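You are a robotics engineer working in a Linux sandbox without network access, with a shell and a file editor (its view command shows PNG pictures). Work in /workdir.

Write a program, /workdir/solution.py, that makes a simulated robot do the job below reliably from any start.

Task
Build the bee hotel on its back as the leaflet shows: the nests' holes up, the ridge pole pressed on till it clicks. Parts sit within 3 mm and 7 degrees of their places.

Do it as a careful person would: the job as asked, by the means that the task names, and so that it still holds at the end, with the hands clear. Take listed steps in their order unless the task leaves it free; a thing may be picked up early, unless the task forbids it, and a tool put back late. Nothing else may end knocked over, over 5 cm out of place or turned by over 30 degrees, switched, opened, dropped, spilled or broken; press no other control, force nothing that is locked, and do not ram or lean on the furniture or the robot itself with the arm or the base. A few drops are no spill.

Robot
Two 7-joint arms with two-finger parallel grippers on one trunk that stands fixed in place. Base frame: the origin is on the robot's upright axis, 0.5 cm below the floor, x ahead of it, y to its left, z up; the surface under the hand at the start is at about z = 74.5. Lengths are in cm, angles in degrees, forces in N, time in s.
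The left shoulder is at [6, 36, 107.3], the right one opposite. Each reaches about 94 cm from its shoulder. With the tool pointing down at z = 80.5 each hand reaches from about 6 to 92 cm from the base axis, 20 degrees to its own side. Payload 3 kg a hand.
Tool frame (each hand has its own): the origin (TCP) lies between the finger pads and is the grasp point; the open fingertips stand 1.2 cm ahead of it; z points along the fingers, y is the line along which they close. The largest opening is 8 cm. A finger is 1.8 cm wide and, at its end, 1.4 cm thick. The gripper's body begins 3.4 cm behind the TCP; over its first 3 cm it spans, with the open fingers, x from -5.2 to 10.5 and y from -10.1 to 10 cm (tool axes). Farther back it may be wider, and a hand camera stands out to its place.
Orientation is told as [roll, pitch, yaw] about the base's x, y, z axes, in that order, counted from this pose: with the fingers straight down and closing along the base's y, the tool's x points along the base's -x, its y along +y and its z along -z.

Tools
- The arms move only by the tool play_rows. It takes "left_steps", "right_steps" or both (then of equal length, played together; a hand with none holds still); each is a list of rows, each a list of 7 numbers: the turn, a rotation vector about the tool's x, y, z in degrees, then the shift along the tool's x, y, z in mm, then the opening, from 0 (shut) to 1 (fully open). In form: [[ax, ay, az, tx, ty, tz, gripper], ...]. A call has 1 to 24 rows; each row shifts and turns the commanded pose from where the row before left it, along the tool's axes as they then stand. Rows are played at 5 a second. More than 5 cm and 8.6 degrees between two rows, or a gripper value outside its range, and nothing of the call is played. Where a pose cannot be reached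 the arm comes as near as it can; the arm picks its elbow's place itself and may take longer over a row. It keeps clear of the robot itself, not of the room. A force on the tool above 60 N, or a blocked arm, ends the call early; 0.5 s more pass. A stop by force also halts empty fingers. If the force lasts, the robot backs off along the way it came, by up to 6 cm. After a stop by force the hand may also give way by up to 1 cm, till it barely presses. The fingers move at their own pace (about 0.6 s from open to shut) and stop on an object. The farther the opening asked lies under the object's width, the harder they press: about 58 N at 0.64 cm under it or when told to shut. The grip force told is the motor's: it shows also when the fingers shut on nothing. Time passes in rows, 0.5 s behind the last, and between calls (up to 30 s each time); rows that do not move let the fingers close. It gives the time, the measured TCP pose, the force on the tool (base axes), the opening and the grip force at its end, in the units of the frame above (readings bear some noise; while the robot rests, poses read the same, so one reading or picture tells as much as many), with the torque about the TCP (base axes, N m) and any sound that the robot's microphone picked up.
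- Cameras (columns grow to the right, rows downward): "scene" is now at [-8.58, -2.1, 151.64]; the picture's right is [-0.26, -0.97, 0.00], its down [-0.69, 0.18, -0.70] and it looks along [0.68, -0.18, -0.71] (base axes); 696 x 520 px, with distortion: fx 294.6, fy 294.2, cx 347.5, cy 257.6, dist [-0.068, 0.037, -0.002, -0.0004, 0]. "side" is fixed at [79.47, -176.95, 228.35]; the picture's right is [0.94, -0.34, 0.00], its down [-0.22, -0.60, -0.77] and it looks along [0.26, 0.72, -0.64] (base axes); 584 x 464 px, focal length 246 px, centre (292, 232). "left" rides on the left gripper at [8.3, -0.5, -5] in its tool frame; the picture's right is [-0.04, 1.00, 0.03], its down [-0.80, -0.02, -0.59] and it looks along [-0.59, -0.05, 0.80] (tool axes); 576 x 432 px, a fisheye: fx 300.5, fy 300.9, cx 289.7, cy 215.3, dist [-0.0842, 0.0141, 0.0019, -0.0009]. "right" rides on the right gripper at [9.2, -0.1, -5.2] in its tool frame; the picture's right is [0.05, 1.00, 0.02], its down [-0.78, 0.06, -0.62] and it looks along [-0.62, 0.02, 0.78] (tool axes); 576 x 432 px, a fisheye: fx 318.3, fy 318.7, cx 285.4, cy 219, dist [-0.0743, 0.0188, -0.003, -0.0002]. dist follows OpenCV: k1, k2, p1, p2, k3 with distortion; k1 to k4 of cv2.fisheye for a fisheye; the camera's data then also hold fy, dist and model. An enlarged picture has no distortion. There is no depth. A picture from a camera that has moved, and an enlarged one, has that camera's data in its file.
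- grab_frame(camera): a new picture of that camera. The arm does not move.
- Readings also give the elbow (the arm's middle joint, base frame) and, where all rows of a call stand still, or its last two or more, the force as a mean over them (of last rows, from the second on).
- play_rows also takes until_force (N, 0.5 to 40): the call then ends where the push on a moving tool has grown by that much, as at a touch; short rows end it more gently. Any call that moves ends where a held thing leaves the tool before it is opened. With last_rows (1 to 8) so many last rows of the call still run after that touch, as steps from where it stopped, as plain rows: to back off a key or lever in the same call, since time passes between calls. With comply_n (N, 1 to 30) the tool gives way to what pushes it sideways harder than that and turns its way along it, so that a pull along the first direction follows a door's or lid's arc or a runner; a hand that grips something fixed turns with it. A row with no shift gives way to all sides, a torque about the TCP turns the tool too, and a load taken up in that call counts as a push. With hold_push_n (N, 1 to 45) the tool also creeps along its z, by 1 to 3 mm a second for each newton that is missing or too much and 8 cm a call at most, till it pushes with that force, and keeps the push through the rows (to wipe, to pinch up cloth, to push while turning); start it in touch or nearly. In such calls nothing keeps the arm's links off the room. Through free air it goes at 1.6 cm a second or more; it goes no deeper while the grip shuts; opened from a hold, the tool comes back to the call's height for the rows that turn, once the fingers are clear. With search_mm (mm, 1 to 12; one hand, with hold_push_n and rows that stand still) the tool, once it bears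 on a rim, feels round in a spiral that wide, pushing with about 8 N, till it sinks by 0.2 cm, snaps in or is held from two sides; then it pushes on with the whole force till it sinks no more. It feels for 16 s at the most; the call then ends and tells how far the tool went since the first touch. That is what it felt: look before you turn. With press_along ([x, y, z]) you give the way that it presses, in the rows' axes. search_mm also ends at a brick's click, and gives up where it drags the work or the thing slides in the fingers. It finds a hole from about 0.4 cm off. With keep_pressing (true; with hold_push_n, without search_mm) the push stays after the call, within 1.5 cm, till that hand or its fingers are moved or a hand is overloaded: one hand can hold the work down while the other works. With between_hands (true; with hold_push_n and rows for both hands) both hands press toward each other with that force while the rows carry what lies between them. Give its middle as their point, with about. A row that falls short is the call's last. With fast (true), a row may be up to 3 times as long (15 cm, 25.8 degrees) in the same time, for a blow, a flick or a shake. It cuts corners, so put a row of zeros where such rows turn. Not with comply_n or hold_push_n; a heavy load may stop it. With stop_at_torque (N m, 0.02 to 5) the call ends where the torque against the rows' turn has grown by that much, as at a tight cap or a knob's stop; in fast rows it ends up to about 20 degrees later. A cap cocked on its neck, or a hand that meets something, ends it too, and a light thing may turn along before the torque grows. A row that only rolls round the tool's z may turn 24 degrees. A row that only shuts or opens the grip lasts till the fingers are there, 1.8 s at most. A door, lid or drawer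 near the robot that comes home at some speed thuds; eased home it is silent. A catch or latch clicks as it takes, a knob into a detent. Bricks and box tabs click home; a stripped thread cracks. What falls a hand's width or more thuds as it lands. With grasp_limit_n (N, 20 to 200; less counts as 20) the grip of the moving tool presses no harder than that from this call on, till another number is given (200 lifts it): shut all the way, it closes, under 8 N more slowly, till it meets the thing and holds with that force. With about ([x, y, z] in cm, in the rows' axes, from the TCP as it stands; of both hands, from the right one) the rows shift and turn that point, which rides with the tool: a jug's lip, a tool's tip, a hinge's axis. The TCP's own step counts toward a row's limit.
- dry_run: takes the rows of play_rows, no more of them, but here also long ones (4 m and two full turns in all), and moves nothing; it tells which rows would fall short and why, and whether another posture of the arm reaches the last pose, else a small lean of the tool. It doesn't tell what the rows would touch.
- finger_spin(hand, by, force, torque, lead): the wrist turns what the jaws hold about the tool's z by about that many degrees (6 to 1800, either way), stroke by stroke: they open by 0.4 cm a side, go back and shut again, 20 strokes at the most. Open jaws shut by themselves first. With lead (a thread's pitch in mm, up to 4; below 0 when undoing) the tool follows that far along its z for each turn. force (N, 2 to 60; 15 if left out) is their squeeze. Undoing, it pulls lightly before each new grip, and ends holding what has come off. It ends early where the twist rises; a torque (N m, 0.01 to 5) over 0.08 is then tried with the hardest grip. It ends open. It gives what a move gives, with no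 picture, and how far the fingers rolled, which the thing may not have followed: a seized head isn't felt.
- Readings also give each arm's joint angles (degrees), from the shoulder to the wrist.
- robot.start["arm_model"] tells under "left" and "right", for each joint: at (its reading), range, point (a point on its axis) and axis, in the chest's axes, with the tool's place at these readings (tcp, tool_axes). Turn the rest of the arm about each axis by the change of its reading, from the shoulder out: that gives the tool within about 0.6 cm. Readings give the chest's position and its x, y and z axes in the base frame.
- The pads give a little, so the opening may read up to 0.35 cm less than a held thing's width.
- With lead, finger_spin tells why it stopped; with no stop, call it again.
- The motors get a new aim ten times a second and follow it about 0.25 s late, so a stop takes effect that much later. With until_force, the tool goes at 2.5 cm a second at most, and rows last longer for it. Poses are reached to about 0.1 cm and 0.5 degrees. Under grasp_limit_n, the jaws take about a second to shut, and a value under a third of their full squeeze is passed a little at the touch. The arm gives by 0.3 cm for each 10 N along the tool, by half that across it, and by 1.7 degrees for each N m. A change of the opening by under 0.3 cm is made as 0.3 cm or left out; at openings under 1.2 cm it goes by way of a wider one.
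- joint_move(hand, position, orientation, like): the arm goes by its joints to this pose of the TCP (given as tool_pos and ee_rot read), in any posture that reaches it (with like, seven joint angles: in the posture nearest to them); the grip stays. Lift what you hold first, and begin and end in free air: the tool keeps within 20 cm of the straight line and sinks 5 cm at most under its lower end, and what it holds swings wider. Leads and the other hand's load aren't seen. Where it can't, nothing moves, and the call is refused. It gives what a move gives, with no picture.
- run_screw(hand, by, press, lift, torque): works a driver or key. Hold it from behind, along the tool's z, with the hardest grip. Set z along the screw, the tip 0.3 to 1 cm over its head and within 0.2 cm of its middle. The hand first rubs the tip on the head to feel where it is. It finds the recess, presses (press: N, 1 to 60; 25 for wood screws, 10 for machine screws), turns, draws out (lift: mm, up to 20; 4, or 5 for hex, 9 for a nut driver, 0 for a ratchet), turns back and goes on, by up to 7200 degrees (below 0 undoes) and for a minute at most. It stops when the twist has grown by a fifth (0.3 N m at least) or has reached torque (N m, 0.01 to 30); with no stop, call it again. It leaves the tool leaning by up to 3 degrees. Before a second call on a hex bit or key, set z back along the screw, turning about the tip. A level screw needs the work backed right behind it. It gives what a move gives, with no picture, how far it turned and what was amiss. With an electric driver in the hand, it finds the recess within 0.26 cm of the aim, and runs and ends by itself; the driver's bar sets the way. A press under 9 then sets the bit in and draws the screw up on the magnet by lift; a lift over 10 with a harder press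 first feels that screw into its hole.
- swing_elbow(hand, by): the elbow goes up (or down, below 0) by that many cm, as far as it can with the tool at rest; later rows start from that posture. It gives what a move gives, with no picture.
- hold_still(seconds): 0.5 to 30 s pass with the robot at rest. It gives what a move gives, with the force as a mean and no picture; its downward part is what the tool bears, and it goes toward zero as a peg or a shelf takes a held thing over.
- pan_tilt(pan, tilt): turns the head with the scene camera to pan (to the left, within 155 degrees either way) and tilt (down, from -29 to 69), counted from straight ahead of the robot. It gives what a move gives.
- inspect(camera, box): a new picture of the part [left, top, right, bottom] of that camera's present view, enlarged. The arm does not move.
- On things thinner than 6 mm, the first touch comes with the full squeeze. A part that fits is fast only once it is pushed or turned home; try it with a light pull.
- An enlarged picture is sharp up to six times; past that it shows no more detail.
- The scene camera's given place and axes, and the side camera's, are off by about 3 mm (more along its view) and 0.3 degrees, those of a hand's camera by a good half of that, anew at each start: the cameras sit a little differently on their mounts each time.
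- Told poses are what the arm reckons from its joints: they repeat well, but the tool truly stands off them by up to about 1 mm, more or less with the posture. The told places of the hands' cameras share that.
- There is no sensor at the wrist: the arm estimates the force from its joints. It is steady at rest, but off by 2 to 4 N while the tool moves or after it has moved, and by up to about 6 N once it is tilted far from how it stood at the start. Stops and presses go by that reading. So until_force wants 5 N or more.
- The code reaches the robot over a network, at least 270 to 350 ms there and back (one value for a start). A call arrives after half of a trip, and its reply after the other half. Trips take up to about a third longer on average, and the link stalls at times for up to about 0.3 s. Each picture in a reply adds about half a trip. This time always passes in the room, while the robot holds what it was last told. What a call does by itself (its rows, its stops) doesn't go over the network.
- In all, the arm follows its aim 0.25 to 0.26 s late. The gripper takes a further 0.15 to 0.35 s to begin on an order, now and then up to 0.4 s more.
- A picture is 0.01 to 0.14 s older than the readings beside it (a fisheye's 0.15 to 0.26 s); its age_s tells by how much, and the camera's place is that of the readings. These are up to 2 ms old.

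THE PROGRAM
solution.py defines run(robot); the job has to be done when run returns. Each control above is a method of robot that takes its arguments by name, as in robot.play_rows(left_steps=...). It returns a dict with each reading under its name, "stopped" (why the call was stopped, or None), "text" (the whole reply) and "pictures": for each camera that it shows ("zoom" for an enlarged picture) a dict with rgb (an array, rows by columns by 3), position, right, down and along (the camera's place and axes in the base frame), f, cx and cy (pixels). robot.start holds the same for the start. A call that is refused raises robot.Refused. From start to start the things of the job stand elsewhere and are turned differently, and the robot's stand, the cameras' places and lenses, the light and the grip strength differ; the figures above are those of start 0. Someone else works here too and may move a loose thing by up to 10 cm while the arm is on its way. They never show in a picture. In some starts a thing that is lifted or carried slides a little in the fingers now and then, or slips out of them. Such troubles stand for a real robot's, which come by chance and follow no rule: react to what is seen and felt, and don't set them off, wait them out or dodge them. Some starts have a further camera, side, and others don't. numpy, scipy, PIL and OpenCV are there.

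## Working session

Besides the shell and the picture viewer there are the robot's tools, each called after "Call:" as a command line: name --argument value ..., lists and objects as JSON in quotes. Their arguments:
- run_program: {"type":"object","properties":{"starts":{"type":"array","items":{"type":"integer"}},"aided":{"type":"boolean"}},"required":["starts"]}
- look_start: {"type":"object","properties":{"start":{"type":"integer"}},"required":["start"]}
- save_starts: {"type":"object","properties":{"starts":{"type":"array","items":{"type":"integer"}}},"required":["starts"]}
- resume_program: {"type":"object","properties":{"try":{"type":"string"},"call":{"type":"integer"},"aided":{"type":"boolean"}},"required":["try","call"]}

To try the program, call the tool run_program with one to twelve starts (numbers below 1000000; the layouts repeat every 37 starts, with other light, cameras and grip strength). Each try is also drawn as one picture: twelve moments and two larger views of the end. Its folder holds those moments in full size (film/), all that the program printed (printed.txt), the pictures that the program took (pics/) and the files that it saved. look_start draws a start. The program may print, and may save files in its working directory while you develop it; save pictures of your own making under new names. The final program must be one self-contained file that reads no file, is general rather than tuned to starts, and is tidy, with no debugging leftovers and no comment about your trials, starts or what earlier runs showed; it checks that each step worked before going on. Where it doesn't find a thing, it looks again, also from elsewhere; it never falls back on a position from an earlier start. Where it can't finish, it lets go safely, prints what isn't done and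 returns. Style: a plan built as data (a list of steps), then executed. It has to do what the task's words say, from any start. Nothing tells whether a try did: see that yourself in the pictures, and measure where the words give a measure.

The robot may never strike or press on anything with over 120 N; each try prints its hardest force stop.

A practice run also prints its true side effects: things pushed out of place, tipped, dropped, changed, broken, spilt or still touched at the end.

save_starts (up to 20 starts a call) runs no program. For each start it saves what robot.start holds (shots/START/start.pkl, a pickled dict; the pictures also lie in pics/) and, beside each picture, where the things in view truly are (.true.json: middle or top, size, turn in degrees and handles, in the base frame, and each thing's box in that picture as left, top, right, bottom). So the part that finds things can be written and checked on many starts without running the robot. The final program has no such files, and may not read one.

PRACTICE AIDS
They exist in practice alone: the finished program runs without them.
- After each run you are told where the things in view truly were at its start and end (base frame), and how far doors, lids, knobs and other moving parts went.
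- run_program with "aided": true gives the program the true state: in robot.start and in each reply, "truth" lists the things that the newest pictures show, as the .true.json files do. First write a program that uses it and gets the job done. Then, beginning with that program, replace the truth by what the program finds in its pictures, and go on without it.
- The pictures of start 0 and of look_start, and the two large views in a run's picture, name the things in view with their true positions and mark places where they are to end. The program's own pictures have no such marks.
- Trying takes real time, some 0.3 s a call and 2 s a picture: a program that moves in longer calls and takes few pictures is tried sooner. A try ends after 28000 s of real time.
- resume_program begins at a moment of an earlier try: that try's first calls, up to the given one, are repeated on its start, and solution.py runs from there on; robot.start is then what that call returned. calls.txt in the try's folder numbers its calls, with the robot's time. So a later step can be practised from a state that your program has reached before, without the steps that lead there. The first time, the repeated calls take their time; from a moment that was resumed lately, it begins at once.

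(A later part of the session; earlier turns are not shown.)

```bash
cd /workdir; cat src/c_vision.py src/d_arm.py
```

```text
# ---------------------------------------------------------------------------- pictures

COLOURS = {
    "red": lambda r, g, b: (r > 1.75 * g) & (r > 1.5 * b),
    "green": lambda r, g, b: (g > 1.2 * r) & (g > 1.03 * b),
    "blue": lambda r, g, b: (b > 1.4 * r) & (b > 1.12 * g),
    "yellow": lambda r, g, b: (g > 1.9 * b) & (g > 0.55 * r) & (g < 1.2 * r),
    "straw": lambda r, g, b: (g > 1.2 * b) & (g > 0.6 * r) & (g < 1.25 * r),
    "wood": lambda r, g, b: (r > 1.08 * b) & (r > 0.95 * g) & (r < 2.3 * g),
    "white": lambda r, g, b: (np.minimum(np.minimum(r, g), b) > np.maximum(0.7 * np.maximum(np.maximum(r, g), b), 70)),
}

# How far a first guess may be off: along x, y, z (cm) and about them (degrees).
STANDING = (0.25, 0.25, 0.08, 0.1, 0.1, 3.0)
LOOSELY = (0.2, 0.2, 0.2, 1.5, 1.5, 2.0)
LENS_PLAY = (0.18, 0.18, 0.35, 0.2, 0.2, 0.2)


def sample(image, pixels):
    """The image's values at pixels of any leading shape, interpolated."""
    flat = pixels.reshape(-1, 2).astype(np.float32)
    padded = np.pad(flat, ((0, -len(flat) % 1024 or 1024), (0, 0))).reshape(-1, 1024, 2)
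    values = cv2.remap(image, padded, None, cv2.INTER_LINEAR, borderMode=cv2.BORDER_REPLICATE)
    return values.reshape(-1, *image.shape[2:])[:len(flat)].reshape(*pixels.shape[:-1], *image.shape[2:])


def slopes(image):
    return [cv2.Sobel(image, cv2.CV_32F, *order, scale=1 / 8) for order in ((1, 0), (0, 1))]


class View:
    """A picture from a hand's camera."""

    def __init__(self, picture, arm, tool, opening):
        self.picture, self.arm, self.tool, self.opening = picture, arm, tool, opening
        axes = Rotation.from_matrix(np.column_stack([picture[key] for key in ("right", "down", "along")]))
        self.mount = inverse(tool) @ pose(picture["position"], axes.as_matrix())
        self.image = cv2.GaussianBlur(np.asarray(picture["rgb"], np.float32), (0, 0), 0.8)
        self.slopes = slopes(np.log(self.image + 25))
        self.grain = 3 * float(np.percentile(np.linalg.norm(self.slopes[0][::3, ::3], axis=2), 40)) + 0.008

    def moved_to(self, tool):
        """The same camera at another tool pose, to tell where things would show."""
        other = copy.copy(self)
        other.tool = tool
        return other

    @property
    def camera(self):
        return self.tool @ self.mount @ self.arm.lens_fix

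    @property
    def eye(self):
        return self.camera[:3, 3]

    def project(self, points):
        data = self.picture
        local = apply(inverse(self.camera), points)
        if data.get("model") == "fisheye":
            across = np.maximum(np.hypot(local[..., 0], local[..., 1]), 1e-9)
            angle = np.minimum(np.arctan2(across, local[..., 2]), 1.45)
            factor = angle * np.polyval([*data["dist"][::-1], 1], angle ** 2) / across
        else:
            factor = 1 / np.maximum(local[..., 2], 0.1)
        return local[..., :2] * factor[..., None] * (data["f"], data.get("fy", data["f"])) + (data["cx"], data["cy"])

    def frames(self, pixels, margin=4):
        rows, columns = self.image.shape[:2]
        inside = np.all((pixels > margin) & (pixels < (columns - 1 - margin, rows - 1 - margin)), axis=-1)
        if self.picture.get("model") == "fisheye":
            inside &= np.linalg.norm(pixels - (self.picture["cx"], self.picture["cy"]), axis=-1) < 0.97 * self.picture["f"]
        return inside

    def sees(self, points, things):
        seen, eye = self.frames(self.project(points)), self.eye
        for thing in [Hand(self.tool, self.opening), *things]:
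            seen[seen] = ~thing.hides(eye, points[seen])
        return seen

    def edges(self, thing, others):
        """The edges of a thing that should show here: points, pixels, normals in the picture, weights."""
        points, directions, side_a, side_b = thing.shape.edges.transpose(1, 0, 2)
        rays = apply(inverse(thing.at), self.eye) / thing.scale - points
        per_cm = self.picture["f"] / np.sum(rays ** 2, axis=1)
        wide_a, wide_b = (np.sum(side * rays, axis=1) * per_cm for side in (side_a, side_b))
        mark = ~side_b.any(axis=1)
        crease = (np.minimum(wide_a, wide_b) > 4) & (np.sum(unit(side_a) * unit(side_b), axis=1) < 0.8)
        shows = np.where(mark, wide_a > 3, crease | (wide_a * wide_b < 0))
        shows &= np.abs(np.sum(unit(rays) * directions, axis=1)) < 0.97
        shows[shows] = self.sees(thing.place(points[shows]), [thing, *others])
        pixels = self.project(thing.place(points[shows]))
        ways = unit(self.project(thing.place((points + 0.01 * directions)[shows])) - pixels)
        return thing.place(points[shows]), pixels, ways[:, ::-1] * (1, -1), np.where(crease[shows], 0.4, 1.0)

    def crossings(self, pixels, normals, width):
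        """The edges that the picture has across each normal, by half pixels: offsets and clearness (0 to 1)."""
        steps = np.arange(-2 * width - 1, 2 * width + 2) / 2
        dx, dy = (sample(slope, pixels[:, None] + steps[:, None] * normals[:, None]) for slope in self.slopes)
        nx, ny = normals.T[:, :, None, None].astype(np.float32)
        across, sideways = (np.sum(slope ** 2, axis=2) for slope in (nx * dx + ny * dy, nx * dy - ny * dx))
        before, here, after = across[:, :-2], across[:, 1:-1], across[:, 2:]
        peak = (here >= before) & (here > after)
        offsets = steps[1:-1] + peak * (before - after) / np.minimum(before - 2 * here + after, -1e-12) / 4
        outshone = ndimage.maximum_filter1d(here, 13, axis=1) - here
        return offsets, peak * here / (here + 6 * sideways[:, 1:-1] + 0.5 * outshone + self.grain ** 2)

    def plan_view(self, height, corner, cells, cell):
        """The picture laid flat on a level plane, and which of its cells are in sight."""
        x, y = np.meshgrid(*(corner[k] + cell * np.arange(cells[k]) for k in (0, 1)))
        points = np.dstack([x, y, np.full(x.shape, height)])
        pixels = self.project(points)
        blur = 0.4 * cell * self.picture["f"] / (self.eye[2] - height)
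        return sample(cv2.GaussianBlur(self.image, (0, 0), blur), pixels), self.frames(pixels)


def nudge(step, frame):
    """The motion that shifts by step[:3] and turns by step[3:6] in a frame."""
    return frame @ pose(step[:3]) @ turn(step[3:6]) @ inverse(frame)


def levers(points, pulls, frame):
    """How the points' offsets in the picture change with a nudge in this frame."""
    return np.c_[pulls @ frame[:3, :3], np.radians(np.cross(points - frame[:3, 3], pulls) @ frame[:3, :3])]


def coarse_step(rows, clear, sigma):
    """The step that lays the most edges on the picture's, by a random search that narrows down."""
    dice, width = np.random.default_rng(0), clear.shape[1] // 4
    steps = np.vstack([np.zeros_like(sigma), dice.normal(size=(2500, len(sigma))) * sigma * 1.2])
    for blur in np.geomspace(max(1.0, width / 9), 1.0, 5):
        kernel = np.exp(-0.5 * (np.arange(-int(5 * blur), int(5 * blur) + 1) / (2 * blur)) ** 2)
        heights = ndimage.grey_dilation(clear, structure=kernel[None] - 1)
        columns = np.clip(np.rint(2 * (steps @ rows.T + width)).astype(int), 0, 4 * width)
        scores = heights[np.arange(len(rows)), columns].mean(axis=1) - 0.002 * np.sum((steps / sigma) ** 2, axis=1)
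        best = steps[np.argsort(-scores)[:30]]
        steps = np.vstack([best, np.repeat(best, 25, axis=0) + dice.normal(size=(750, len(sigma))) * sigma * 2 * blur / width])
    return best[0]


def fine_step(rows, offsets, clear, sigma, total):
    """The step that lays each edge on the nearest one in the picture, by weighted least squares."""
    spreads = np.hypot(0.5, 0.015 * np.linalg.norm(rows[:, :3], axis=1))[:, None]
    step = np.zeros_like(sigma)
    for tolerance in (4, 3, 2, 1.5, 1.5):
        weights = clear / (3 * spreads) ** 2 / (1 + ((offsets - (rows @ step)[:, None]) / (tolerance * spreads)) ** 2) ** 2
        nearest = np.arange(len(rows)), weights.argmax(axis=1)
        step = np.linalg.solve(rows.T * weights[nearest] @ rows + np.diag(sigma ** -2),
                               rows.T @ (weights * offsets)[nearest] - total / sigma ** 2)
    return step


def fit(thing, views, others=(), play=STANDING, frame=None, scale_play=0.0, lens=False, searches=1):
    """Moves a thing till its edges lie on those in the pictures; with lens, the camera on its bracket too."""
    frame = pose(thing.middle) if frame is None else frame
    sigma = np.maximum(np.r_[play, scale_play, np.multiply(LENS_PLAY, lens)], 1e-6)
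    arm = views[0].arm
    total = lens * np.r_[np.zeros(7), arm.lens_fix[:3, 3], turn_between(np.eye(4), arm.lens_fix)]
    for coarse in [True] * searches + [False] * 2:
        traced = []
        for view in views:
            points, pixels, normals, weights = view.edges(thing, others)
            pulls = np.column_stack([np.sum((view.project(points + 0.01 * axis) - pixels) * normals, axis=1) / 0.01
                                     for axis in (X, Y, Z)])
            rows = np.c_[levers(points, pulls, frame), np.sum(pulls * (points - thing.at[:3, 3]), axis=1),
                         -levers(points, pulls, view.camera)]
            some = slice(None, None, 1 + coarse * len(points) * len(views) // 260)
            traced.append((view, rows[some], pixels[some], normals[some], weights[some]))
        rows = np.vstack([entry[1] for entry in traced])
        if len(rows) < 12:
            return
        width = int(np.clip(3 * np.percentile(np.linalg.norm(rows * sigma, axis=1), 90), 5, 90)) if coarse else 5
        offsets, clear = map(np.vstack, zip(*[view.crossings(pixels, normals, width) for view, _, pixels, normals, _ in traced]))
        clear *= np.concatenate([entry[4] for entry in traced])[:, None]
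        step = coarse_step(rows, clear, sigma) if coarse else fine_step(rows, offsets, clear, sigma, total)
        total += step
        thing.at = nudge(step, frame) @ thing.at
        thing.scale *= 1 + step[6]
        if lens:
            arm.lens_fix = arm.lens_fix @ nudge(step[7:], np.eye(4))


Match = namedtuple("Match", "edges colour share")


def match(thing, view, others=()):
    """The parts of a thing's edges and of its colour that a picture bears out, and the part in sight."""
    points, pixels, normals, weights = view.edges(thing, others)
    skin = thing.skin[::max(1, len(thing.shape.skin) // 400)]
    skin = skin[~thing.hides(view.eye, skin)]
    seen = view.sees(skin, others)
    if len(points) < 12 or seen.sum() < 8:
        return Match(0.0, 0.0, 0.0)
    offsets, clear = view.crossings(pixels, normals, 4)
    slack = np.hypot(0.9, 0.04 * view.picture["f"] / np.linalg.norm(points - view.eye, axis=1))
    found = np.any((np.abs(offsets) < slack[:, None]) & (clear > 0.4), axis=1)
    tinted = COLOURS[thing.shape.colour](*(sample(view.image, view.project(skin[seen])) + 2).T)
    return Match(np.average(found, weights=weights), tinted.mean(), seen.mean())


def spot(shape, rest, view, foot, scales, area, count):
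    """Where a part that rests this way may be, by its outline: (score, pose, scale), best first."""
    points, normals = (rest.outline @ (1, 1j)).T
    radius = np.abs(points).max()
    cell = 0.12 if radius < 3 else 0.2 if radius < 8 else 0.3
    cells = [fft.next_fast_len(int(length / cell)) for length in area[1] - area[0]]
    image, seen = view.plan_view(foot + rest.height * np.mean(scales), area[0], cells, cell)
    light = {"red": (1.5, -1, 0), "green": (-0.5, 1.5, 0), "blue": (0, 0, 1), "white": (0, 0, 1)}.get(shape.colour, (0.6, 0.4, 0))
    dx, dy = slopes(np.log(np.maximum(image @ np.float32(light), 0) + 12))
    tint = cv2.dilate(COLOURS[shape.colour](*(image + 2).transpose(2, 0, 1)).astype(np.uint8), np.ones((5, 5)))
    spectrum = fft.fft2(((dx + 1j * dy) / (np.hypot(dx, dy) + 0.05) * seen * tint).astype(np.complex64))
    best, choice = np.zeros(image.shape[:2], np.float32), np.zeros(image.shape[:2], int)
    trials = list(itertools.product(scales, np.arange(0, rest.period, np.degrees(1.6 * cell / radius))))
    for index, (scale, yaw) in enumerate(trials):
        spin = np.exp(1j * np.radians(yaw))
        at = np.round(points * spin * scale / cell)
        template = np.zeros(spectrum.shape, np.complex64)
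        np.add.at(template, (at.imag.astype(int), at.real.astype(int)), normals * spin / len(points))
        score = fft.ifft2(spectrum * fft.fft2(template).conj()).real
        choice[score > best] = index
        best = np.maximum(best, score)
    spots = []
    while len(spots) < count and best.max() > 0.3:
        row, column = np.unravel_index(best.argmax(), best.shape)
        scale, yaw = trials[choice[row, column]]
        at = flat_pose(*(area[0] + cell * np.array([column, row])), foot, yaw) @ scaled(rest.pose, scale)
        spots.append((best[row, column], at, scale))
        taken = points * np.exp(1j * np.radians(yaw)) / cell + complex(column, row)
        cv2.fillConvexPoly(best, cv2.convexHull(np.c_[taken.real, taken.imag].astype(np.int32)), 0)
    return spots


# ---------------------------------------------------------------------------- the arms

POINTING_DOWN = np.diag([-1.0, 1.0, -1.0, 1.0])
FINGERTIP = 1.2
FULL_OPENING = 8.0
FLANGE, WRIST_OFFSET, WRIST_RADIUS = 20.7, 8.8, 6.5
FULL_STRETCH, EASY_STRETCH, LEAST_STRETCH = 71.6, 68.5, 27.0
ROLL_RANGE = 150


class Setback(Exception):
    """Something did not go as planned, and may go better from a fresh look."""


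class Lost(Setback):
    """A thing is not where it was last known to be."""


@functools.lru_cache(maxsize=64)
def hand_boxes(opening):
    """The fingers, the hand's body and the wrist as (low corner, high corner) in the tool frame."""
    half = opening / 2
    finger = [((-0.9, half, -0.55), (0.9, half + 1.4, FINGERTIP)),
              ((-1.0, half + 0.3, -1.3), (1.0, half + 1.95, -0.55)),
              ((-1.1, half + 0.8, -3.4), (1.1, half + 2.65, -1.3))]
    other = [((low[0], -high[1], low[2]), (high[0], -low[1], high[2])) for low, high in finger]
    body = [((-2.3, -10.2, -10.5), (2.3, 10.2, -3.4)), ((-5.3, -2.0, -7.5), (-2.3, 2.0, -3.6)),
            ((2.3, -2.6, -10.0), (11.2, 2.6, -3.0)), ((-5.5, -5.5, -26.0), (5.5, 5.5, -10.0))]
    return np.array(finger + other + body)


class Hand:
    """The hand as something that hides things from its own camera."""

    def __init__(self, tool, opening):
        self.tool, self.opening = tool, opening

    def hides(self, eye, points):
        eye = apply(inverse(self.tool), eye)
        rays = apply(inverse(self.tool), points) - eye
        sides = np.vstack([np.eye(3), -np.eye(3)])
        return np.any([pierced(np.c_[sides, np.r_[-high, low] - np.tile((0.15, 0.02, 0.15), 2)], eye, rays)
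                       for low, high in hand_boxes(self.opening)[:7]], axis=0)


def lean_of(tool):
    """The rotation vector that tips a tool from straight down to where it points."""
    return unit(np.cross(-Z, tool[:3, 2])) * np.degrees(np.arccos(np.clip(-tool[2, 2], -1, 1)))


def tool_pose(position, yaw=0.0, lean=(0, 0, 0)):
    return pose(position) @ turn(lean) @ turn(Z * yaw) @ POINTING_DOWN


class Arm:
    def __init__(self, robot, side):
        self.robot, self.side, self.sign = robot, side, 1 if side == "left" else -1
        self.reply = robot.start
        self.shoulder = np.add(robot.start["chest position"], (6, 36 * self.sign, 0))
        self.asked = FULL_OPENING
        self.lens_fix = np.eye(4)
        self.load, self.grip = None, None    # the thing held, and how
        self.gauged, self.heard_click = False, False
        self.mishaps = []                    # poses that did not work out
        self.sight = self.look()

    def read(self, name):
        return np.array(self.reply[f"{self.side}_{name}"], float)

    @property
    def opening(self):
        return float(self.read("opening"))

    @property
    def tool(self):
        axes = Rotation.from_euler("xyz", self.read("ee_rot"), degrees=True).as_matrix()
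        return pose(self.read("tool_pos"), axes) @ POINTING_DOWN

    def outward(self, point):
        return unit((point - self.shoulder) * (1, 1, 0))

    def wrist(self, tool):
        way, out = tool[:3, 2], self.outward(tool[:3, 3])
        return tool[:3, 3] - FLANGE * way - WRIST_OFFSET * unit(out - out @ way * way)

    def stretch(self, tool):
        return np.linalg.norm(self.wrist(tool) - self.shoulder)

    def roll(self, tool):
        """The hand's turn about its own axis, from the middle of its range."""
        yaw = heading(-(turn(-lean_of(tool)) @ tool)[:3, 0])
        return wrap(yaw - heading(self.outward(tool[:3, 3])) + 45 * self.sign)

    def reaches(self, tool, stretch=FULL_STRETCH):
        return LEAST_STRETCH < self.stretch(tool) < stretch and abs(self.roll(tool)) < ROLL_RANGE

    def bad_luck(self, tool):
        return sum(3.0 for other in self.mishaps if gap(tool, other) < 10 and angle_between(tool, other) < 10)

    def between(self, start, end, stride=4.0, swing=7.5):
        """Poses that lead from one pose to another, the way round that the wrist can turn."""
        first, last = (np.r_[tool[:3, 3], self.roll(tool) + heading(self.outward(tool[:3, 3])) - 45 * self.sign,
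                             lean_of(tool)] for tool in (start, end))
        change = last - first
        count = int(max(np.linalg.norm(change[:3]) / stride, (abs(change[3]) + np.linalg.norm(change[4:])) / swing)) + 1
        return [tool_pose(v[:3], v[3], v[4:]) for v in np.linspace(first, last, count + 1)[1:]]

    def rows(self, waypoints, **pace):
        poses = [self.tool]
        for waypoint in waypoints:
            poses += self.between(poses[-1], waypoint, **pace)
        return [[*turn_between(a, b).tolist(), *(10 * (inverse(a) @ b)[:3, 3]).tolist(), self.asked / FULL_OPENING]
                for a, b in zip(poses, poses[1:])]

    def play(self, rows, **options):
        """Plays the rows and lets the arm come to rest; tells whether all of them ran."""
        rows = rows + [[0.0] * 6 + [self.asked / FULL_OPENING]] * 2
        for first in range(0, len(rows), 24):
            self.reply = self.robot.play_rows(**{f"{self.side}_steps": rows[first:first + 24]}, **options)
            self.heard_click |= "click" in self.reply["text"]
            if self.load:
                self.load.at = self.tool @ self.grip.hold
            if self.reply["stopped"]:
                return False
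        return True

    def move(self, *waypoints, stride=4.0):
        """Moves through free air."""
        if not self.play(self.rows(waypoints, stride=stride)):
            raise Setback(f"the {self.side} arm was stopped: {self.reply['stopped']}")
        if gap(self.tool, waypoints[-1]) > 1.5 or angle_between(self.tool, waypoints[-1]) > 4:
            raise Setback(f"the {self.side} arm fell short")

    def settle(self, goal, within=0.07):
        """Moves a short way, and makes up for the play in the joints."""
        for _ in range(3):
            if gap(self.tool, goal) > within or angle_between(self.tool, goal) > 6 * within:
                self.move(goal, stride=1.0)

    def feel(self, *waypoints, force=8.0, stride=0.5):
        """Moves till the tool meets something; tells whether it got there untouched."""
        return self.play(self.rows(waypoints, stride=stride), until_force=force)

    def rise(self, by):
        self.move(shifted(self.tool, Z * by), stride=1.0)

    def push_down(self, force, **options):
        still = [[0.0] * 6 + [self.asked / FULL_OPENING]] * 5
        self.play(still, hold_push_n=force, press_along=(-self.tool[2, :3]).tolist(), **options)

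    def can_go(self, *waypoints):
        """Whether the robot itself finds these poses within reach."""
        rows = self.rows(waypoints, stride=25, swing=45)
        return len(rows) > 24 or "fall short" not in self.robot.dry_run(**{f"{self.side}_steps": rows})["text"]

    def open_to(self, opening):
        self.asked = float(np.clip(opening, 0, FULL_OPENING))
        self.play([])

    def look(self, points=None):
        """A picture from where the hand is: the whole view, or an enlargement round these points."""
        if points is None:
            picture = self.robot.grab_frame(camera=self.side)["pictures"][self.side]
        else:
            pixels = self.sight.moved_to(self.tool).project(points)
            size = np.array(self.sight.image.shape[1::-1])
            half = np.clip(np.ptp(pixels, axis=0).max() / 2 + 8, 50, 180)
            middle = np.clip((pixels.min(axis=0) + pixels.max(axis=0)) / 2, half, size - 1 - half)
            window = np.r_[middle - half, middle + half].round().astype(int).tolist()
            picture = self.robot.inspect(camera=self.side, box=window)["pictures"]["zoom"]
        return View(picture, self, self.tool, self.opening)

    def aimed_at(self, point, distance, yaw, slant):
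        """The tool pose from which the point shows clear of the fingers, seen so far off the vertical."""
        tool = tool_pose(point, yaw, (24 - slant) * turn(Z * yaw)[:3, 1])
        return tool @ pose(-self.sight.mount[:3, 3] - distance * turn(Y * -24)[:3, 2])
```

```bash
cd /workdir; cat src/e_bench.py src/f_routes.py src/g_planner.py
```

```text
# ---------------------------------------------------------------------------- what is on the table

KIT = {"drilled log": 4, "cane bundle": 4, "nest block": 1, "gable block": 1, "roof board": 2,
       "green divider": 2, "white divider": 2, "ridge pole": 1}
RACKED = ("white divider", "green divider", "roof board")
NESTS = ("drilled log", "cane bundle", "nest block")
USUAL_TABLE = 74.3
WORK_AREA = np.array([(32.0, -84.0), (102.0, 76.0)])


def grid(area, spacing, heights):
    return box(*(np.arange(low, high, spacing) for low, high in area.T), heights)


def area_seen(view, height):
    points = grid(WORK_AREA, 2.0, [height])
    points = points[view.frames(view.project(points)) & (unit(view.eye - points)[:, 2] > 0.5), :2]
    return np.array([points.min(axis=0) - 3, points.max(axis=0) + 3]) if len(points) else WORK_AREA / 9


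def belief(found):
    """How well a picture bears a thing out; SURE and more means that it is there."""
    return found.edges * min(1.0, 0.3 + found.colour)


SURE = 0.42


class Bench:
    """What is known of the table and the things on it."""

    def __init__(self):
        self.shapes = make_shapes()
        self.cheeks = {kind: make_cheeks(self.shapes[kind].size) for kind in RACKED}
        self.table, self.shell, self.leaflet = USUAL_TABLE, None, None
        self.parts, self.racks = [], []
        self.footprints = np.zeros((0, 2))    # points that are known to be on the table

    def imagined(self):
        """A copy on which things can be moved in thought."""
        other = copy.copy(self)
        other.shell, other.parts = copy.copy(self.shell), [copy.copy(part) for part in self.parts]
        return other

    def things(self, but=None):
        return [thing for thing in [self.shell, self.leaflet, *self.parts, *self.racks] if thing and thing is not but]

    def loose(self, kind):
        """The parts of a kind that are not built in yet, those near the shell first."""
        parts = [part for part in self.parts if part.kind == kind and part.seat is None]
        return sorted(parts, key=lambda part: gap(part.at, self.shell.at))

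    def missing(self):
        counts = {kind: count - sum(part.kind == kind for part in self.parts) for kind, count in KIT.items()}
        return {kind: count for kind, count in counts.items() if count}

    def in_shell(self, seat):
        return self.shell.at @ scaled(seat, self.shell.scale)

    def shift_shell(self, at):
        self.shell.at = at
        for part in self.parts:
            if part.seat is not None:
                part.at = self.in_shell(part.seat)

    def add(self, part):
        self.parts.append(part)
        self.racks += [part.rack] if part.rack else []
        self.footprints = np.vstack([self.footprints, part.place(part.shape.corners)[:, :2]])

    def forget(self, part):
        self.parts.remove(part)
        self.racks = [rack for rack in self.racks if rack is not part.rack]

    def on_table(self, points, margin):
        sides = ConvexHull(self.footprints).equations
        return (points @ sides[:, :2].T + sides[:, 2]).max(axis=-1) < -margin

    def find_leaflet(self, views):
        """Finds the leaflet as the face that is paler all round than what lies just beyond its border."""
        depth, width, height = LEAFLET
        rim = border(rectangle(5, 5))[::4]
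        inner, outer = ((rim[:, 0] + way * 0.4 * rim[:, 1] + (5, 0)) / 10 @ [(depth, 0, height), (0, width, 0)] for way in (1, -1))
        places, yaws = grid(np.array([(60, -60), (112, 50)]), 2.0, [self.table]), np.arange(-45, 46, 5)
        scores = np.zeros((len(yaws), len(places)))
        for view in views:
            pale = np.log(cv2.GaussianBlur(view.image.min(axis=2), (0, 0), 1.5) + 15)
            for row, yaw in enumerate(yaws):
                near, far = (view.project(places[:, None] + apply(turn(Z * yaw), points)) for points in (inner, outer))
                scores[row] += np.mean(np.clip(sample(pale, near) - sample(pale, far), -0.3, 0.7) * view.frames(far), axis=1)
        row, column = np.unravel_index(scores.argmax(), scores.shape)
        if scores.max() > 0.1 * len(views):
            self.leaflet = Thing("leaflet", self.shapes["leaflet"], flat_pose(*places[column], yaws[row]), 1.0)
            fit(self.leaflet, views, play=(0.8, 0.8, 0.5, 0.1, 1.0, 2.0), scale_play=0.02)

    def find_shell(self, views):
        shape, best = self.shapes["shell"], (SURE, None)
        scales = (self.shell.scale,) if self.shell else (0.88, 0.92, 0.96, 1.0, 1.04, 1.08)
        spots = [(*found, view) for view in views
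                 for found in spot(shape, shape.upright, view, self.table, scales, area_seen(view, self.table + RIM), 2)]
        for (_, at, scale, view), quarter in itertools.product(sorted(spots, key=lambda found: -found[0])[:3], range(4)):
            shell = Thing("shell", shape, at @ turn(Z * 90 * quarter), scale)
            built = [part.copy(shell.at @ scaled(part.seat, scale)) for part in self.parts if part.seat is not None]
            fit(shell, [view], built, scale_play=0.0 if self.shell else 0.02)
            found = [match(thing, view, [other for other in [shell, *built] if other is not thing]) for thing in [shell, *built[-1:]]]
            if found[0].share > 0.85 or built:
                best = max(best, (np.mean([belief(one) for one in found]), shell), key=lambda entry: entry[0])
        if best[1]:
            self.shell = self.shell or best[1]
            self.shift_shell(best[1].at)
            self.footprints = np.vstack([self.footprints, self.shell.place(shape.corners)[:, :2]])
        return bool(best[1])

    def sightings(self, kind, view):
        """What may be parts of this kind in a picture, each with its belief."""
        shape, scale = self.shapes[kind], self.shell.scale
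        rests = [(rest, 0) for rest in shape.lying] + [(shape.upright, RACK_FLOOR * scale * (kind in RACKED))]
        for rest, raised in rests:
            area = area_seen(view, self.table + rest.height)
            for score, at, _ in spot(shape, rest, view, self.table + raised, (scale,), area, KIT[kind] + 3):
                part = Thing(kind, shape, at, scale)
                if not self.taken(part):
                    part.rack = Thing("rack", self.cheeks[kind], at, scale) if raised else None
                    others = self.things() + ([part.rack] if raised else [])
                    fit(part, [view], others)
                    found = match(part, view, others)
                    if found.share > 0.4 and belief(found) > SURE:
                        yield score * belief(found), part

    def taken(self, part):
        """Whether the room that a part would take up is that of something known."""
        core = part.middle + 0.7 * (part.skin[::7] - part.middle)
        return any(np.mean(thing.depth(core) < (-0.1 if thing.kind == "rack" else 0.15)) > 0.05 for thing in self.things())

    def find_parts(self, views):
        """Adds those of the missing parts that the pictures show; a plain shape takes more evidence."""
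        for kind in self.missing():
            sightings = [found for view in views for found in self.sightings(kind, view)]
            backed = [(score + sum(more for more, other in sightings if np.linalg.norm(other.middle - part.middle) < 1.2), part)
                      for score, part in sightings]
            for evidence, part in sorted(backed, key=lambda found: -found[0]):
                enough = 0.45 if kind in NESTS and part.stands else 0.85
                if kind in self.missing() and evidence > enough and not self.taken(part):
                    self.add(part)

    def cloud(self, but=None):
        """Points on top of everything that stands on the table."""
        points = np.vstack([np.zeros((0, 3)), *(thing.skin for thing in self.things(but))])
        points = points[np.argsort(-points[:, 2])]
        return points[np.unique(np.rint(points[:, :2] / 0.15) @ (1, 1e4), return_index=True)[1]]


# ---------------------------------------------------------------------------- routes


def hand_points(opening, spacing=3.0):
    return np.vstack([box(*(np.linspace(a, b, int((b - a) / spacing) + 2) for a, b in zip(low, high)))
                      for low, high in hand_boxes(opening)])


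BODY_CORNERS = np.vstack([box(*corners.T) for corners in hand_boxes(0)[6:]])


def raised_to(tool, level):
    return shifted(tool, Z * max(0.0, level - tool[2, 3]))


def route(bench, arm, goal):
    """Waypoints that take the hand and its load to a pose, as low as things allow and round the leaflet."""
    corner, cloud = np.array([0, -130]), bench.cloud(but=arm.load)
    relief = np.full((160, 260), bench.table)

    def cells(points):
        return tuple(np.clip(np.rint(points[:, :2] - corner), 0, np.subtract(relief.shape, 1)).astype(int).T)

    np.maximum.at(relief, cells(cloud), cloud[:, 2])
    relief = ndimage.maximum_filter(relief, 3) + 1.3
    points = hand_points(max(arm.asked, arm.opening))
    if arm.load:
        points = np.vstack([points, apply(inverse(arm.tool), arm.load.skin)])
    start, best = arm.tool, (np.inf, None)
    for bend in (0, 10, 20, 30):
        straight = arm.between(start, goal, stride=2)
        halfway = straight[len(straight) // 2]
        ends = [start, *[shifted(halfway, -bend * arm.outward(halfway[:3, 3]))] * bool(bend), goal]
        way = [tool for a, b in zip(ends, ends[1:]) for tool in arm.between(a, b, stride=1.5)]
        level = -np.inf
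        for tool in way:
            placed = np.vstack([apply(tool, points), arm.wrist(tool) + box(*[(-4, -1.5, 1.5, 4)] * 2, [-WRIST_RADIUS])])
            level = max(level, tool[2, 3] + np.max(relief[cells(placed)] - placed[:, 2]))
        cost = level + 0.15 * bend + 100 * any(arm.stretch(raised_to(tool, level)) > FULL_STRETCH + 0.3 for tool in way)
        best = min(best, (cost, [raised_to(tool, level) for tool in ends] + [goal]), key=lambda entry: entry[0])
        if level < bench.table + 20 and cost < level + 50:
            break
    return best[1]


def box_gaps(points, opening):
    """How far each of the hand's boxes stays from these points of the tool frame."""
    near = points[(np.abs(points[:, 0] - 3) < 11) & (np.abs(points[:, 1]) < 13)].T
    low, high = hand_boxes(opening).transpose(1, 0, 2)[..., None]
    return np.sqrt(np.sum(np.maximum(np.maximum(low - near, near - high), 0) ** 2, axis=1).min(axis=1, initial=9))


def clearance(arm, tool, opening, cloud):
    """How far the fingers, and how far the rest of the hand, stay from these points."""
    cloud = cloud[cloud[:, 2] > min(tool[2, 3] - 2, apply(tool, BODY_CORNERS)[:, 2].min() - 1.5)]
    gaps = box_gaps(apply(inverse(tool), cloud), opening)
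    wrist = np.linalg.norm(cloud - arm.wrist(tool), axis=1).min(initial=99) - WRIST_RADIUS
    return gaps[:6].min(), min(gaps[6:].min(), wrist)


# ---------------------------------------------------------------------------- the plan

# A part's seat is in the shell's frame.  It meets its guide at the height "entry", and till then
# it comes down "aside" further out, clear of its neighbours.  It may be turned by "period".
Step = namedtuple("Step", "kind seat period entry aside clicks", defaults=[RIM, 0.0, False])
ANY_WAY = 15

PLAN = [
    *(Step("white divider", flat_pose(0, side * PITCH / 2, FLOOR), 180) for side in (1, -1)),
    *(Step("green divider", flat_pose(side * PITCH / 2, 0, FLOOR, 90), 180) for side in (1, -1)),
    Step("nest block", flat_pose(0, 0, FLOOR), 180),
    *(Step("cane bundle", flat_pose(x, y, FLOOR), ANY_WAY) for x, y in ring(PITCH, 4)),
    *(Step("drilled log", flat_pose(x, y, FLOOR), ANY_WAY) for x, y in rectangle(PITCH, PITCH)),
    Step("gable block", flat_pose(0, GABLE_PEG[1] - GABLE_BORE, FLOOR), 360, PEG_TOP, 0.3),
    *(Step("roof board", roof_seat(side), 180, PEG_TOP, 0.3) for side in (1, -1)),
    Step("ridge pole", flat_pose(0, RIDGE_PEG, FLOOR), ANY_WAY, PEG_TOP, 0.5, clicks=True),
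]

# A hold is the part's pose in the tool frame.
Grip = namedtuple("Grip", "cost arm hold clamp")
# One carry of a part: to its "seat", where it is let go so far "short" of the floor, to the other
# "hand", which takes it "next", or to a better place on the "table".
Hop = namedtuple("Hop", "cost grip to goal short next", defaults=[0.0, None])

PICK_GAP, RELEASE_GAP = 1.4, 0.8
PITCHES = (0, 12, -12, 24, -24, 33, -33, 41, -41)
MIDDLE = np.array([54.0, 0.0])


def cheapest(options):
    return min((option for option in options if option and np.isfinite(option.cost)), key=lambda option: option.cost, default=None)


def holds(part):
    """The ways to hold a part that rests as this one does: (cost, hold, clamp)."""
    level = inverse(scaled(part.rest.pose, part.scale))
    for clamp, flip, pitch in itertools.product(part.rest.clamps, (-90, 90), PITCHES):
        tips = np.multiply(clamp.tips, part.scale)
        lowest = FINGERTIP * np.cos(np.radians(pitch)) + 0.9 * abs(np.sin(np.radians(pitch)))
        height = max(tips[2] + FINGERTIP - 0.012 * abs(pitch), lowest + 0.15)
        hold = inverse(level @ tool_pose((*tips[:2], height), clamp.yaw + flip) @ turn(Y * pitch))
        if box_gaps(apply(hold, part.shape.skin * part.scale), 0.0)[6:].min() > 0.15:
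            yield abs(pitch) / 15 + clamp.cost, hold, clamp


class Planner:
    """Works out how to get one part from where it is toward its seat."""

    def __init__(self, bench, arms, part, keep_free=np.zeros((0, 3))):
        self.bench, self.arms, self.part = bench, arms, part
        self.cloud, self.known = np.vstack([bench.cloud(but=part), keep_free]), {}

    def strain(self, arm, tool, opening):
        """How awkward a pose of the hand is; infinite if it is out of reach or there is no room."""
        key = arm.side, (tool.round(2) + 0.0).tobytes(), opening
            self.known[key] = np.inf
            if arm.reaches(tool):
                fingers, body = clearance(arm, tool, opening, self.cloud)
                body = min(body, apply(tool, BODY_CORNERS)[:, 2].min() - self.bench.table)
                if fingers > 0.08 and body > 0.3:
                    self.known[key] = (max(0, arm.stretch(tool) - EASY_STRETCH) + max(0, abs(arm.roll(tool)) - 90) / 60
                                       + 6 * max(0, 0.45 - fingers) + max(0, 1.5 - body) + arm.bad_luck(tool))

    def strain_at(self, grip, at, clear_by):
        return self.strain(grip.arm, at @ inverse(grip.hold), min(FULL_OPENING, grip.clamp.width * self.part.scale + clear_by))

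    def grips(self, at, arms=None, rough=True):
        """The grips by which the part can be taken from this pose."""
        part = self.part.copy(at)
        key = part.rest.pose.tobytes()
            self.known[key] = list(holds(part))
        grips = [Grip(cost, arm, hold, clamp) for cost, hold, clamp in self.known[key]
                 for arm in arms or self.arms if rough or clamp.cost < ROUGH]
        grips = [grip._replace(cost=grip.cost + self.strain_at(grip, at, PICK_GAP)) for grip in grips]
        return sorted((grip for grip in grips if np.isfinite(grip.cost)), key=lambda grip: grip.cost)

    def to_seat(self, grips, step):
        best = None
        grips = [grip for grip in grips if grip.clamp.cost < ROUGH and grip.hold[2, 2] < -0.7]
        for short, yaw in itertools.product(0.35 * np.arange(5, -1, -1), range(0, 360, step.period)):
            seat = step.seat @ turn(Z * yaw)
            at = self.bench.in_shell(shifted(seat, Z * short))
            for grip in grips:
                if not best or grip.cost + 1.5 * short < best.cost:
                    cost = grip.cost + 1.5 * short + self.strain_at(grip, at, RELEASE_GAP)
                    best = cheapest([best, Hop(cost, grip, "seat", seat, short)])
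        return best

    def to_hand(self, grips, step):
        """A lying part is turned upright in the air, where the other hand takes it from above."""
        hops = []
        for grip in grips:
            way = inverse(grip.hold)[:3, 2]
            at = flat_pose(*MIDDLE - (6, 0), self.bench.table + 23, -60 * grip.arm.sign - heading(way))
            if grip.clamp.cost < ROUGH and -0.45 < way[2] < 0.25 and len(hops) < 2 and np.isfinite(self.strain_at(grip, at, PICK_GAP)):
                giver = apply(at @ inverse(grip.hold), hand_points(grip.clamp.width + PICK_GAP, spacing=0.6))
                takes = []
                for take in self.grips(at, [arm for arm in self.arms if arm is not grip.arm], rough=False)[:36]:
                    room = min(clearance(take.arm, at @ inverse(take.hold), take.clamp.width + PICK_GAP, giver))
                    takes += [take._replace(cost=take.cost + 2 * max(0, 2 - room))] * bool(room > 0.4)
                onward = self.to_seat(takes, step)
                take = onward.grip if onward else cheapest(takes)
                if take:
                    hops.append(Hop(grip.cost + (onward.cost if onward else take.cost + 8), grip, "hand", at, next=take))
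        return cheapest(hops)

    def free_spots(self, count=14):
        radius = np.linalg.norm((self.part.skin - self.part.middle)[:, :2], axis=1).max()
        spots = grid(WORK_AREA, 2.0, [0])[:, :2]
        room = cKDTree(self.cloud[:, :2]).query(spots)[0] - radius
        costs = np.linalg.norm(spots - MIDDLE, axis=1) - 4 * np.minimum(room, 7)
        costs[(room < 2) | ~self.bench.on_table(spots, radius)] = np.inf
        while np.isfinite(costs.min()) and count:
            yield spots[costs.argmin()]
            costs[np.linalg.norm(spots - spots[costs.argmin()], axis=1) < 6] = np.inf
            count -= 1

    def to_table(self, grips, onward=cheapest):
        """A free place from which the hop that onward(grips) gives is possible."""
        dead_ends = 0
        for x, y in self.free_spots() if grips else ():
            hops = []
            for yaw in range(0, 360, 20):
                at = flat_pose(x, y, self.bench.table, yaw) @ scaled(self.part.rest.pose, self.part.scale)
                extra = 5 + angle_between(at, self.part.at) / 200
                hops.append(cheapest(Hop(grip.cost + self.strain_at(grip, at, PICK_GAP) + extra, grip, "table", at) for grip in grips[:8]))
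            hops = sorted(filter(None, hops), key=lambda hop: hop.cost)[::3][:4]
            sequels = [onward(self.grips(hop.goal, rough=False)) for hop in hops]
            dead_ends += bool(hops)
            if any(sequels) or dead_ends == 3:
                return cheapest(hop._replace(cost=hop.cost + then.cost) for hop, then in zip(hops, sequels) if then)
        return None

    def next_hop(self, step, held=None):
        grips = [held] if held else self.grips(self.part.at)
        onward = functools.partial(self.to_seat if self.part.stands else self.to_hand, step=step)
        hop = onward(grips) if self.part.known_way_up else None
        return hop if hop and (held or hop.cost < 8) else cheapest([hop, self.to_table(grips, onward)])


def rehearse(bench, arms, steps):
    """What these steps would cost on an imagined bench; the nests are taken to be easy."""
    cost = 0.0
    for step in steps:
        for part in bench.loose(step.kind)[:1]:
            held, part.known_way_up = None, True
            for _ in range(0 if step.kind in NESTS else 4):
                hop = Planner(bench, arms, part).next_hop(step, held)
                if not hop or hop.to == "seat":
                    cost += hop.cost if hop else 100
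                    break
                cost += hop.grip.cost + 1
                part.at, held = hop.goal, hop.next
            part.seat, part.at = step.seat, bench.in_shell(step.seat)
    return cost


# Sliding the shell by a wall along some poses, once the parts in the way are off the swept area.
Drag = namedtuple("Drag", "cost grip way in_the_way swept")


def shell_moves(bench, arms, steps):
    """Shifts and turns of the shell, each with a rough cost of building it there, best first."""
    shell = bench.shell
    moves = box(np.arange(-26, 7, 2), np.arange(-20, 25, 2), np.arange(-120, 121, 15))
    costs = 3 * moves.any(axis=1) + 0.1 * np.hypot(*moves[:, :2].T) + 0.02 * np.abs(moves[:, 2])
    middles = (shell.at[:2, 3] + moves[:, :2]) @ (1, 1j)
    spins = shell.scale * np.exp(1j * np.radians(heading(shell.at[:3, 0]) + moves[:, 2]))

    def distances(point, others):
        return np.abs((middles + spins * complex(*point[:2]))[:, None] - np.atleast_2d(others)[:, :2] @ (1, 1j)).min(axis=1)

    for step in steps:
        fetches = [max((np.linalg.norm((part.middle - arm.shoulder)[:2]) for part in bench.loose(step.kind)), default=0) for arm in arms]
        costs += np.min([np.interp(distances(step.seat[:3, 3], arm.shoulder), (75, 79, 80, 120), (0, 2.5, 8, 60))
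                         + (fetch > max(min(fetches), 78)) * (3 if step.kind in RACKED else 0.6)
                         for arm, fetch in zip(arms, fetches)], axis=0)
        if bench.leaflet:
            costs += np.maximum(0, 11 - distances(step.seat[:3, 3], bench.leaflet.skin[bench.leaflet.shape.skin[:, 2] < 0.1][::3]))
    for pole in bench.loose("ridge pole"):
        level = pole.at @ inverse(scaled(pole.rest.pose, pole.scale))
        hand = apply(level, box([0], np.linspace(-9, 9, 7), [0]))
        costs += np.maximum(0, 4 - np.min([distances(point, hand) for point in ring(11, 16, (0, 2))], axis=0))
    return [(costs[index], moves[index]) for index in np.argsort(costs)]


def drag_by(bench, arms, move, grips):
    """How the shell can be shifted and turned by so much, if it can."""
    shell = bench.shell
    count = int(max(np.hypot(*move[:2]) / 2, abs(move[2]) / 7.5)) + 2
    way = [shifted(shell.at, (*some[:2], 0)) @ turn(Z * some[2]) for some in np.linspace(0, move, count)[1:]]
    outline = ConvexHull(shell.shape.corners[:, :2] * shell.scale)
    corners = np.c_[outline.points[outline.vertices], np.zeros(len(outline.vertices))]

    def room(thing, poses):
        points = thing.skin[::max(1, len(thing.shape.skin) // 150)]
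        return min((apply(inverse(at), points)[:, :2] @ outline.equations[:, :2].T + outline.equations[:, 2]).max(axis=1).min() for at in poses)

    met = [thing for thing in bench.things(but=shell) if thing.seat is None and room(thing, way) < min(1.2, room(thing, [shell.at]) - 0.3)]
    if any(thing.kind in ("rack", "leaflet", *RACKED) for thing in met) or not bench.on_table(apply(way[-1], corners)[:, :2], -4).all():
        return None
    others = [thing.skin for thing in bench.things(but=shell) if thing.seat is None and thing not in met]
    for grip in grips:
        tools = [at @ inverse(grip.hold) for at in way]
        if all(grip.arm.reaches(tool) for tool in tools) and all(min(clearance(grip.arm, tool, 3, np.vstack(others))) > 0.5 for tool in tools):
            floor = shell.shape.skin[shell.shape.skin[:, 2] < 0.1][::5] * shell.scale
            return Drag(grip.cost / 2 + 2 * len(met), grip, way, met, np.vstack([apply(at, floor) for at in way]))
    return None


def plan_drag(bench, arms, steps):
    """Where the shell had best be slid so that the seats and the parts are in reach; None if it may stay."""
    grips = Planner(bench, arms, bench.shell).grips(bench.shell.at)[:30]
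    moves = shell_moves(bench, arms, steps)
    least = next(cost for cost, move in moves if not move.any()) + rehearse(bench.imagined(), arms, steps) / 2
    best, tried = None, []
    for cost, move in moves[:1500]:
        if cost + 3 > least or len(tried) == (6 if least < 50 else 20):
            break
        drag = all(np.linalg.norm((move - other) / (1, 1, 5)) > 5 for other in tried) and drag_by(bench, arms, move, grips)
        if drag and cost + drag.cost + 3 < least and all(Planner(bench, arms, part).grips(part.at) for part in drag.in_the_way):
            tried.append(move)
            imagined = bench.imagined()
            imagined.parts = [twin for twin, part in zip(imagined.parts, bench.parts) if part not in drag.in_the_way]
            imagined.shift_shell(drag.way[-1])
            total = cost + drag.cost + rehearse(imagined, arms, steps) / 2
            if total < least:
                best, least = drag, total
    return best
```

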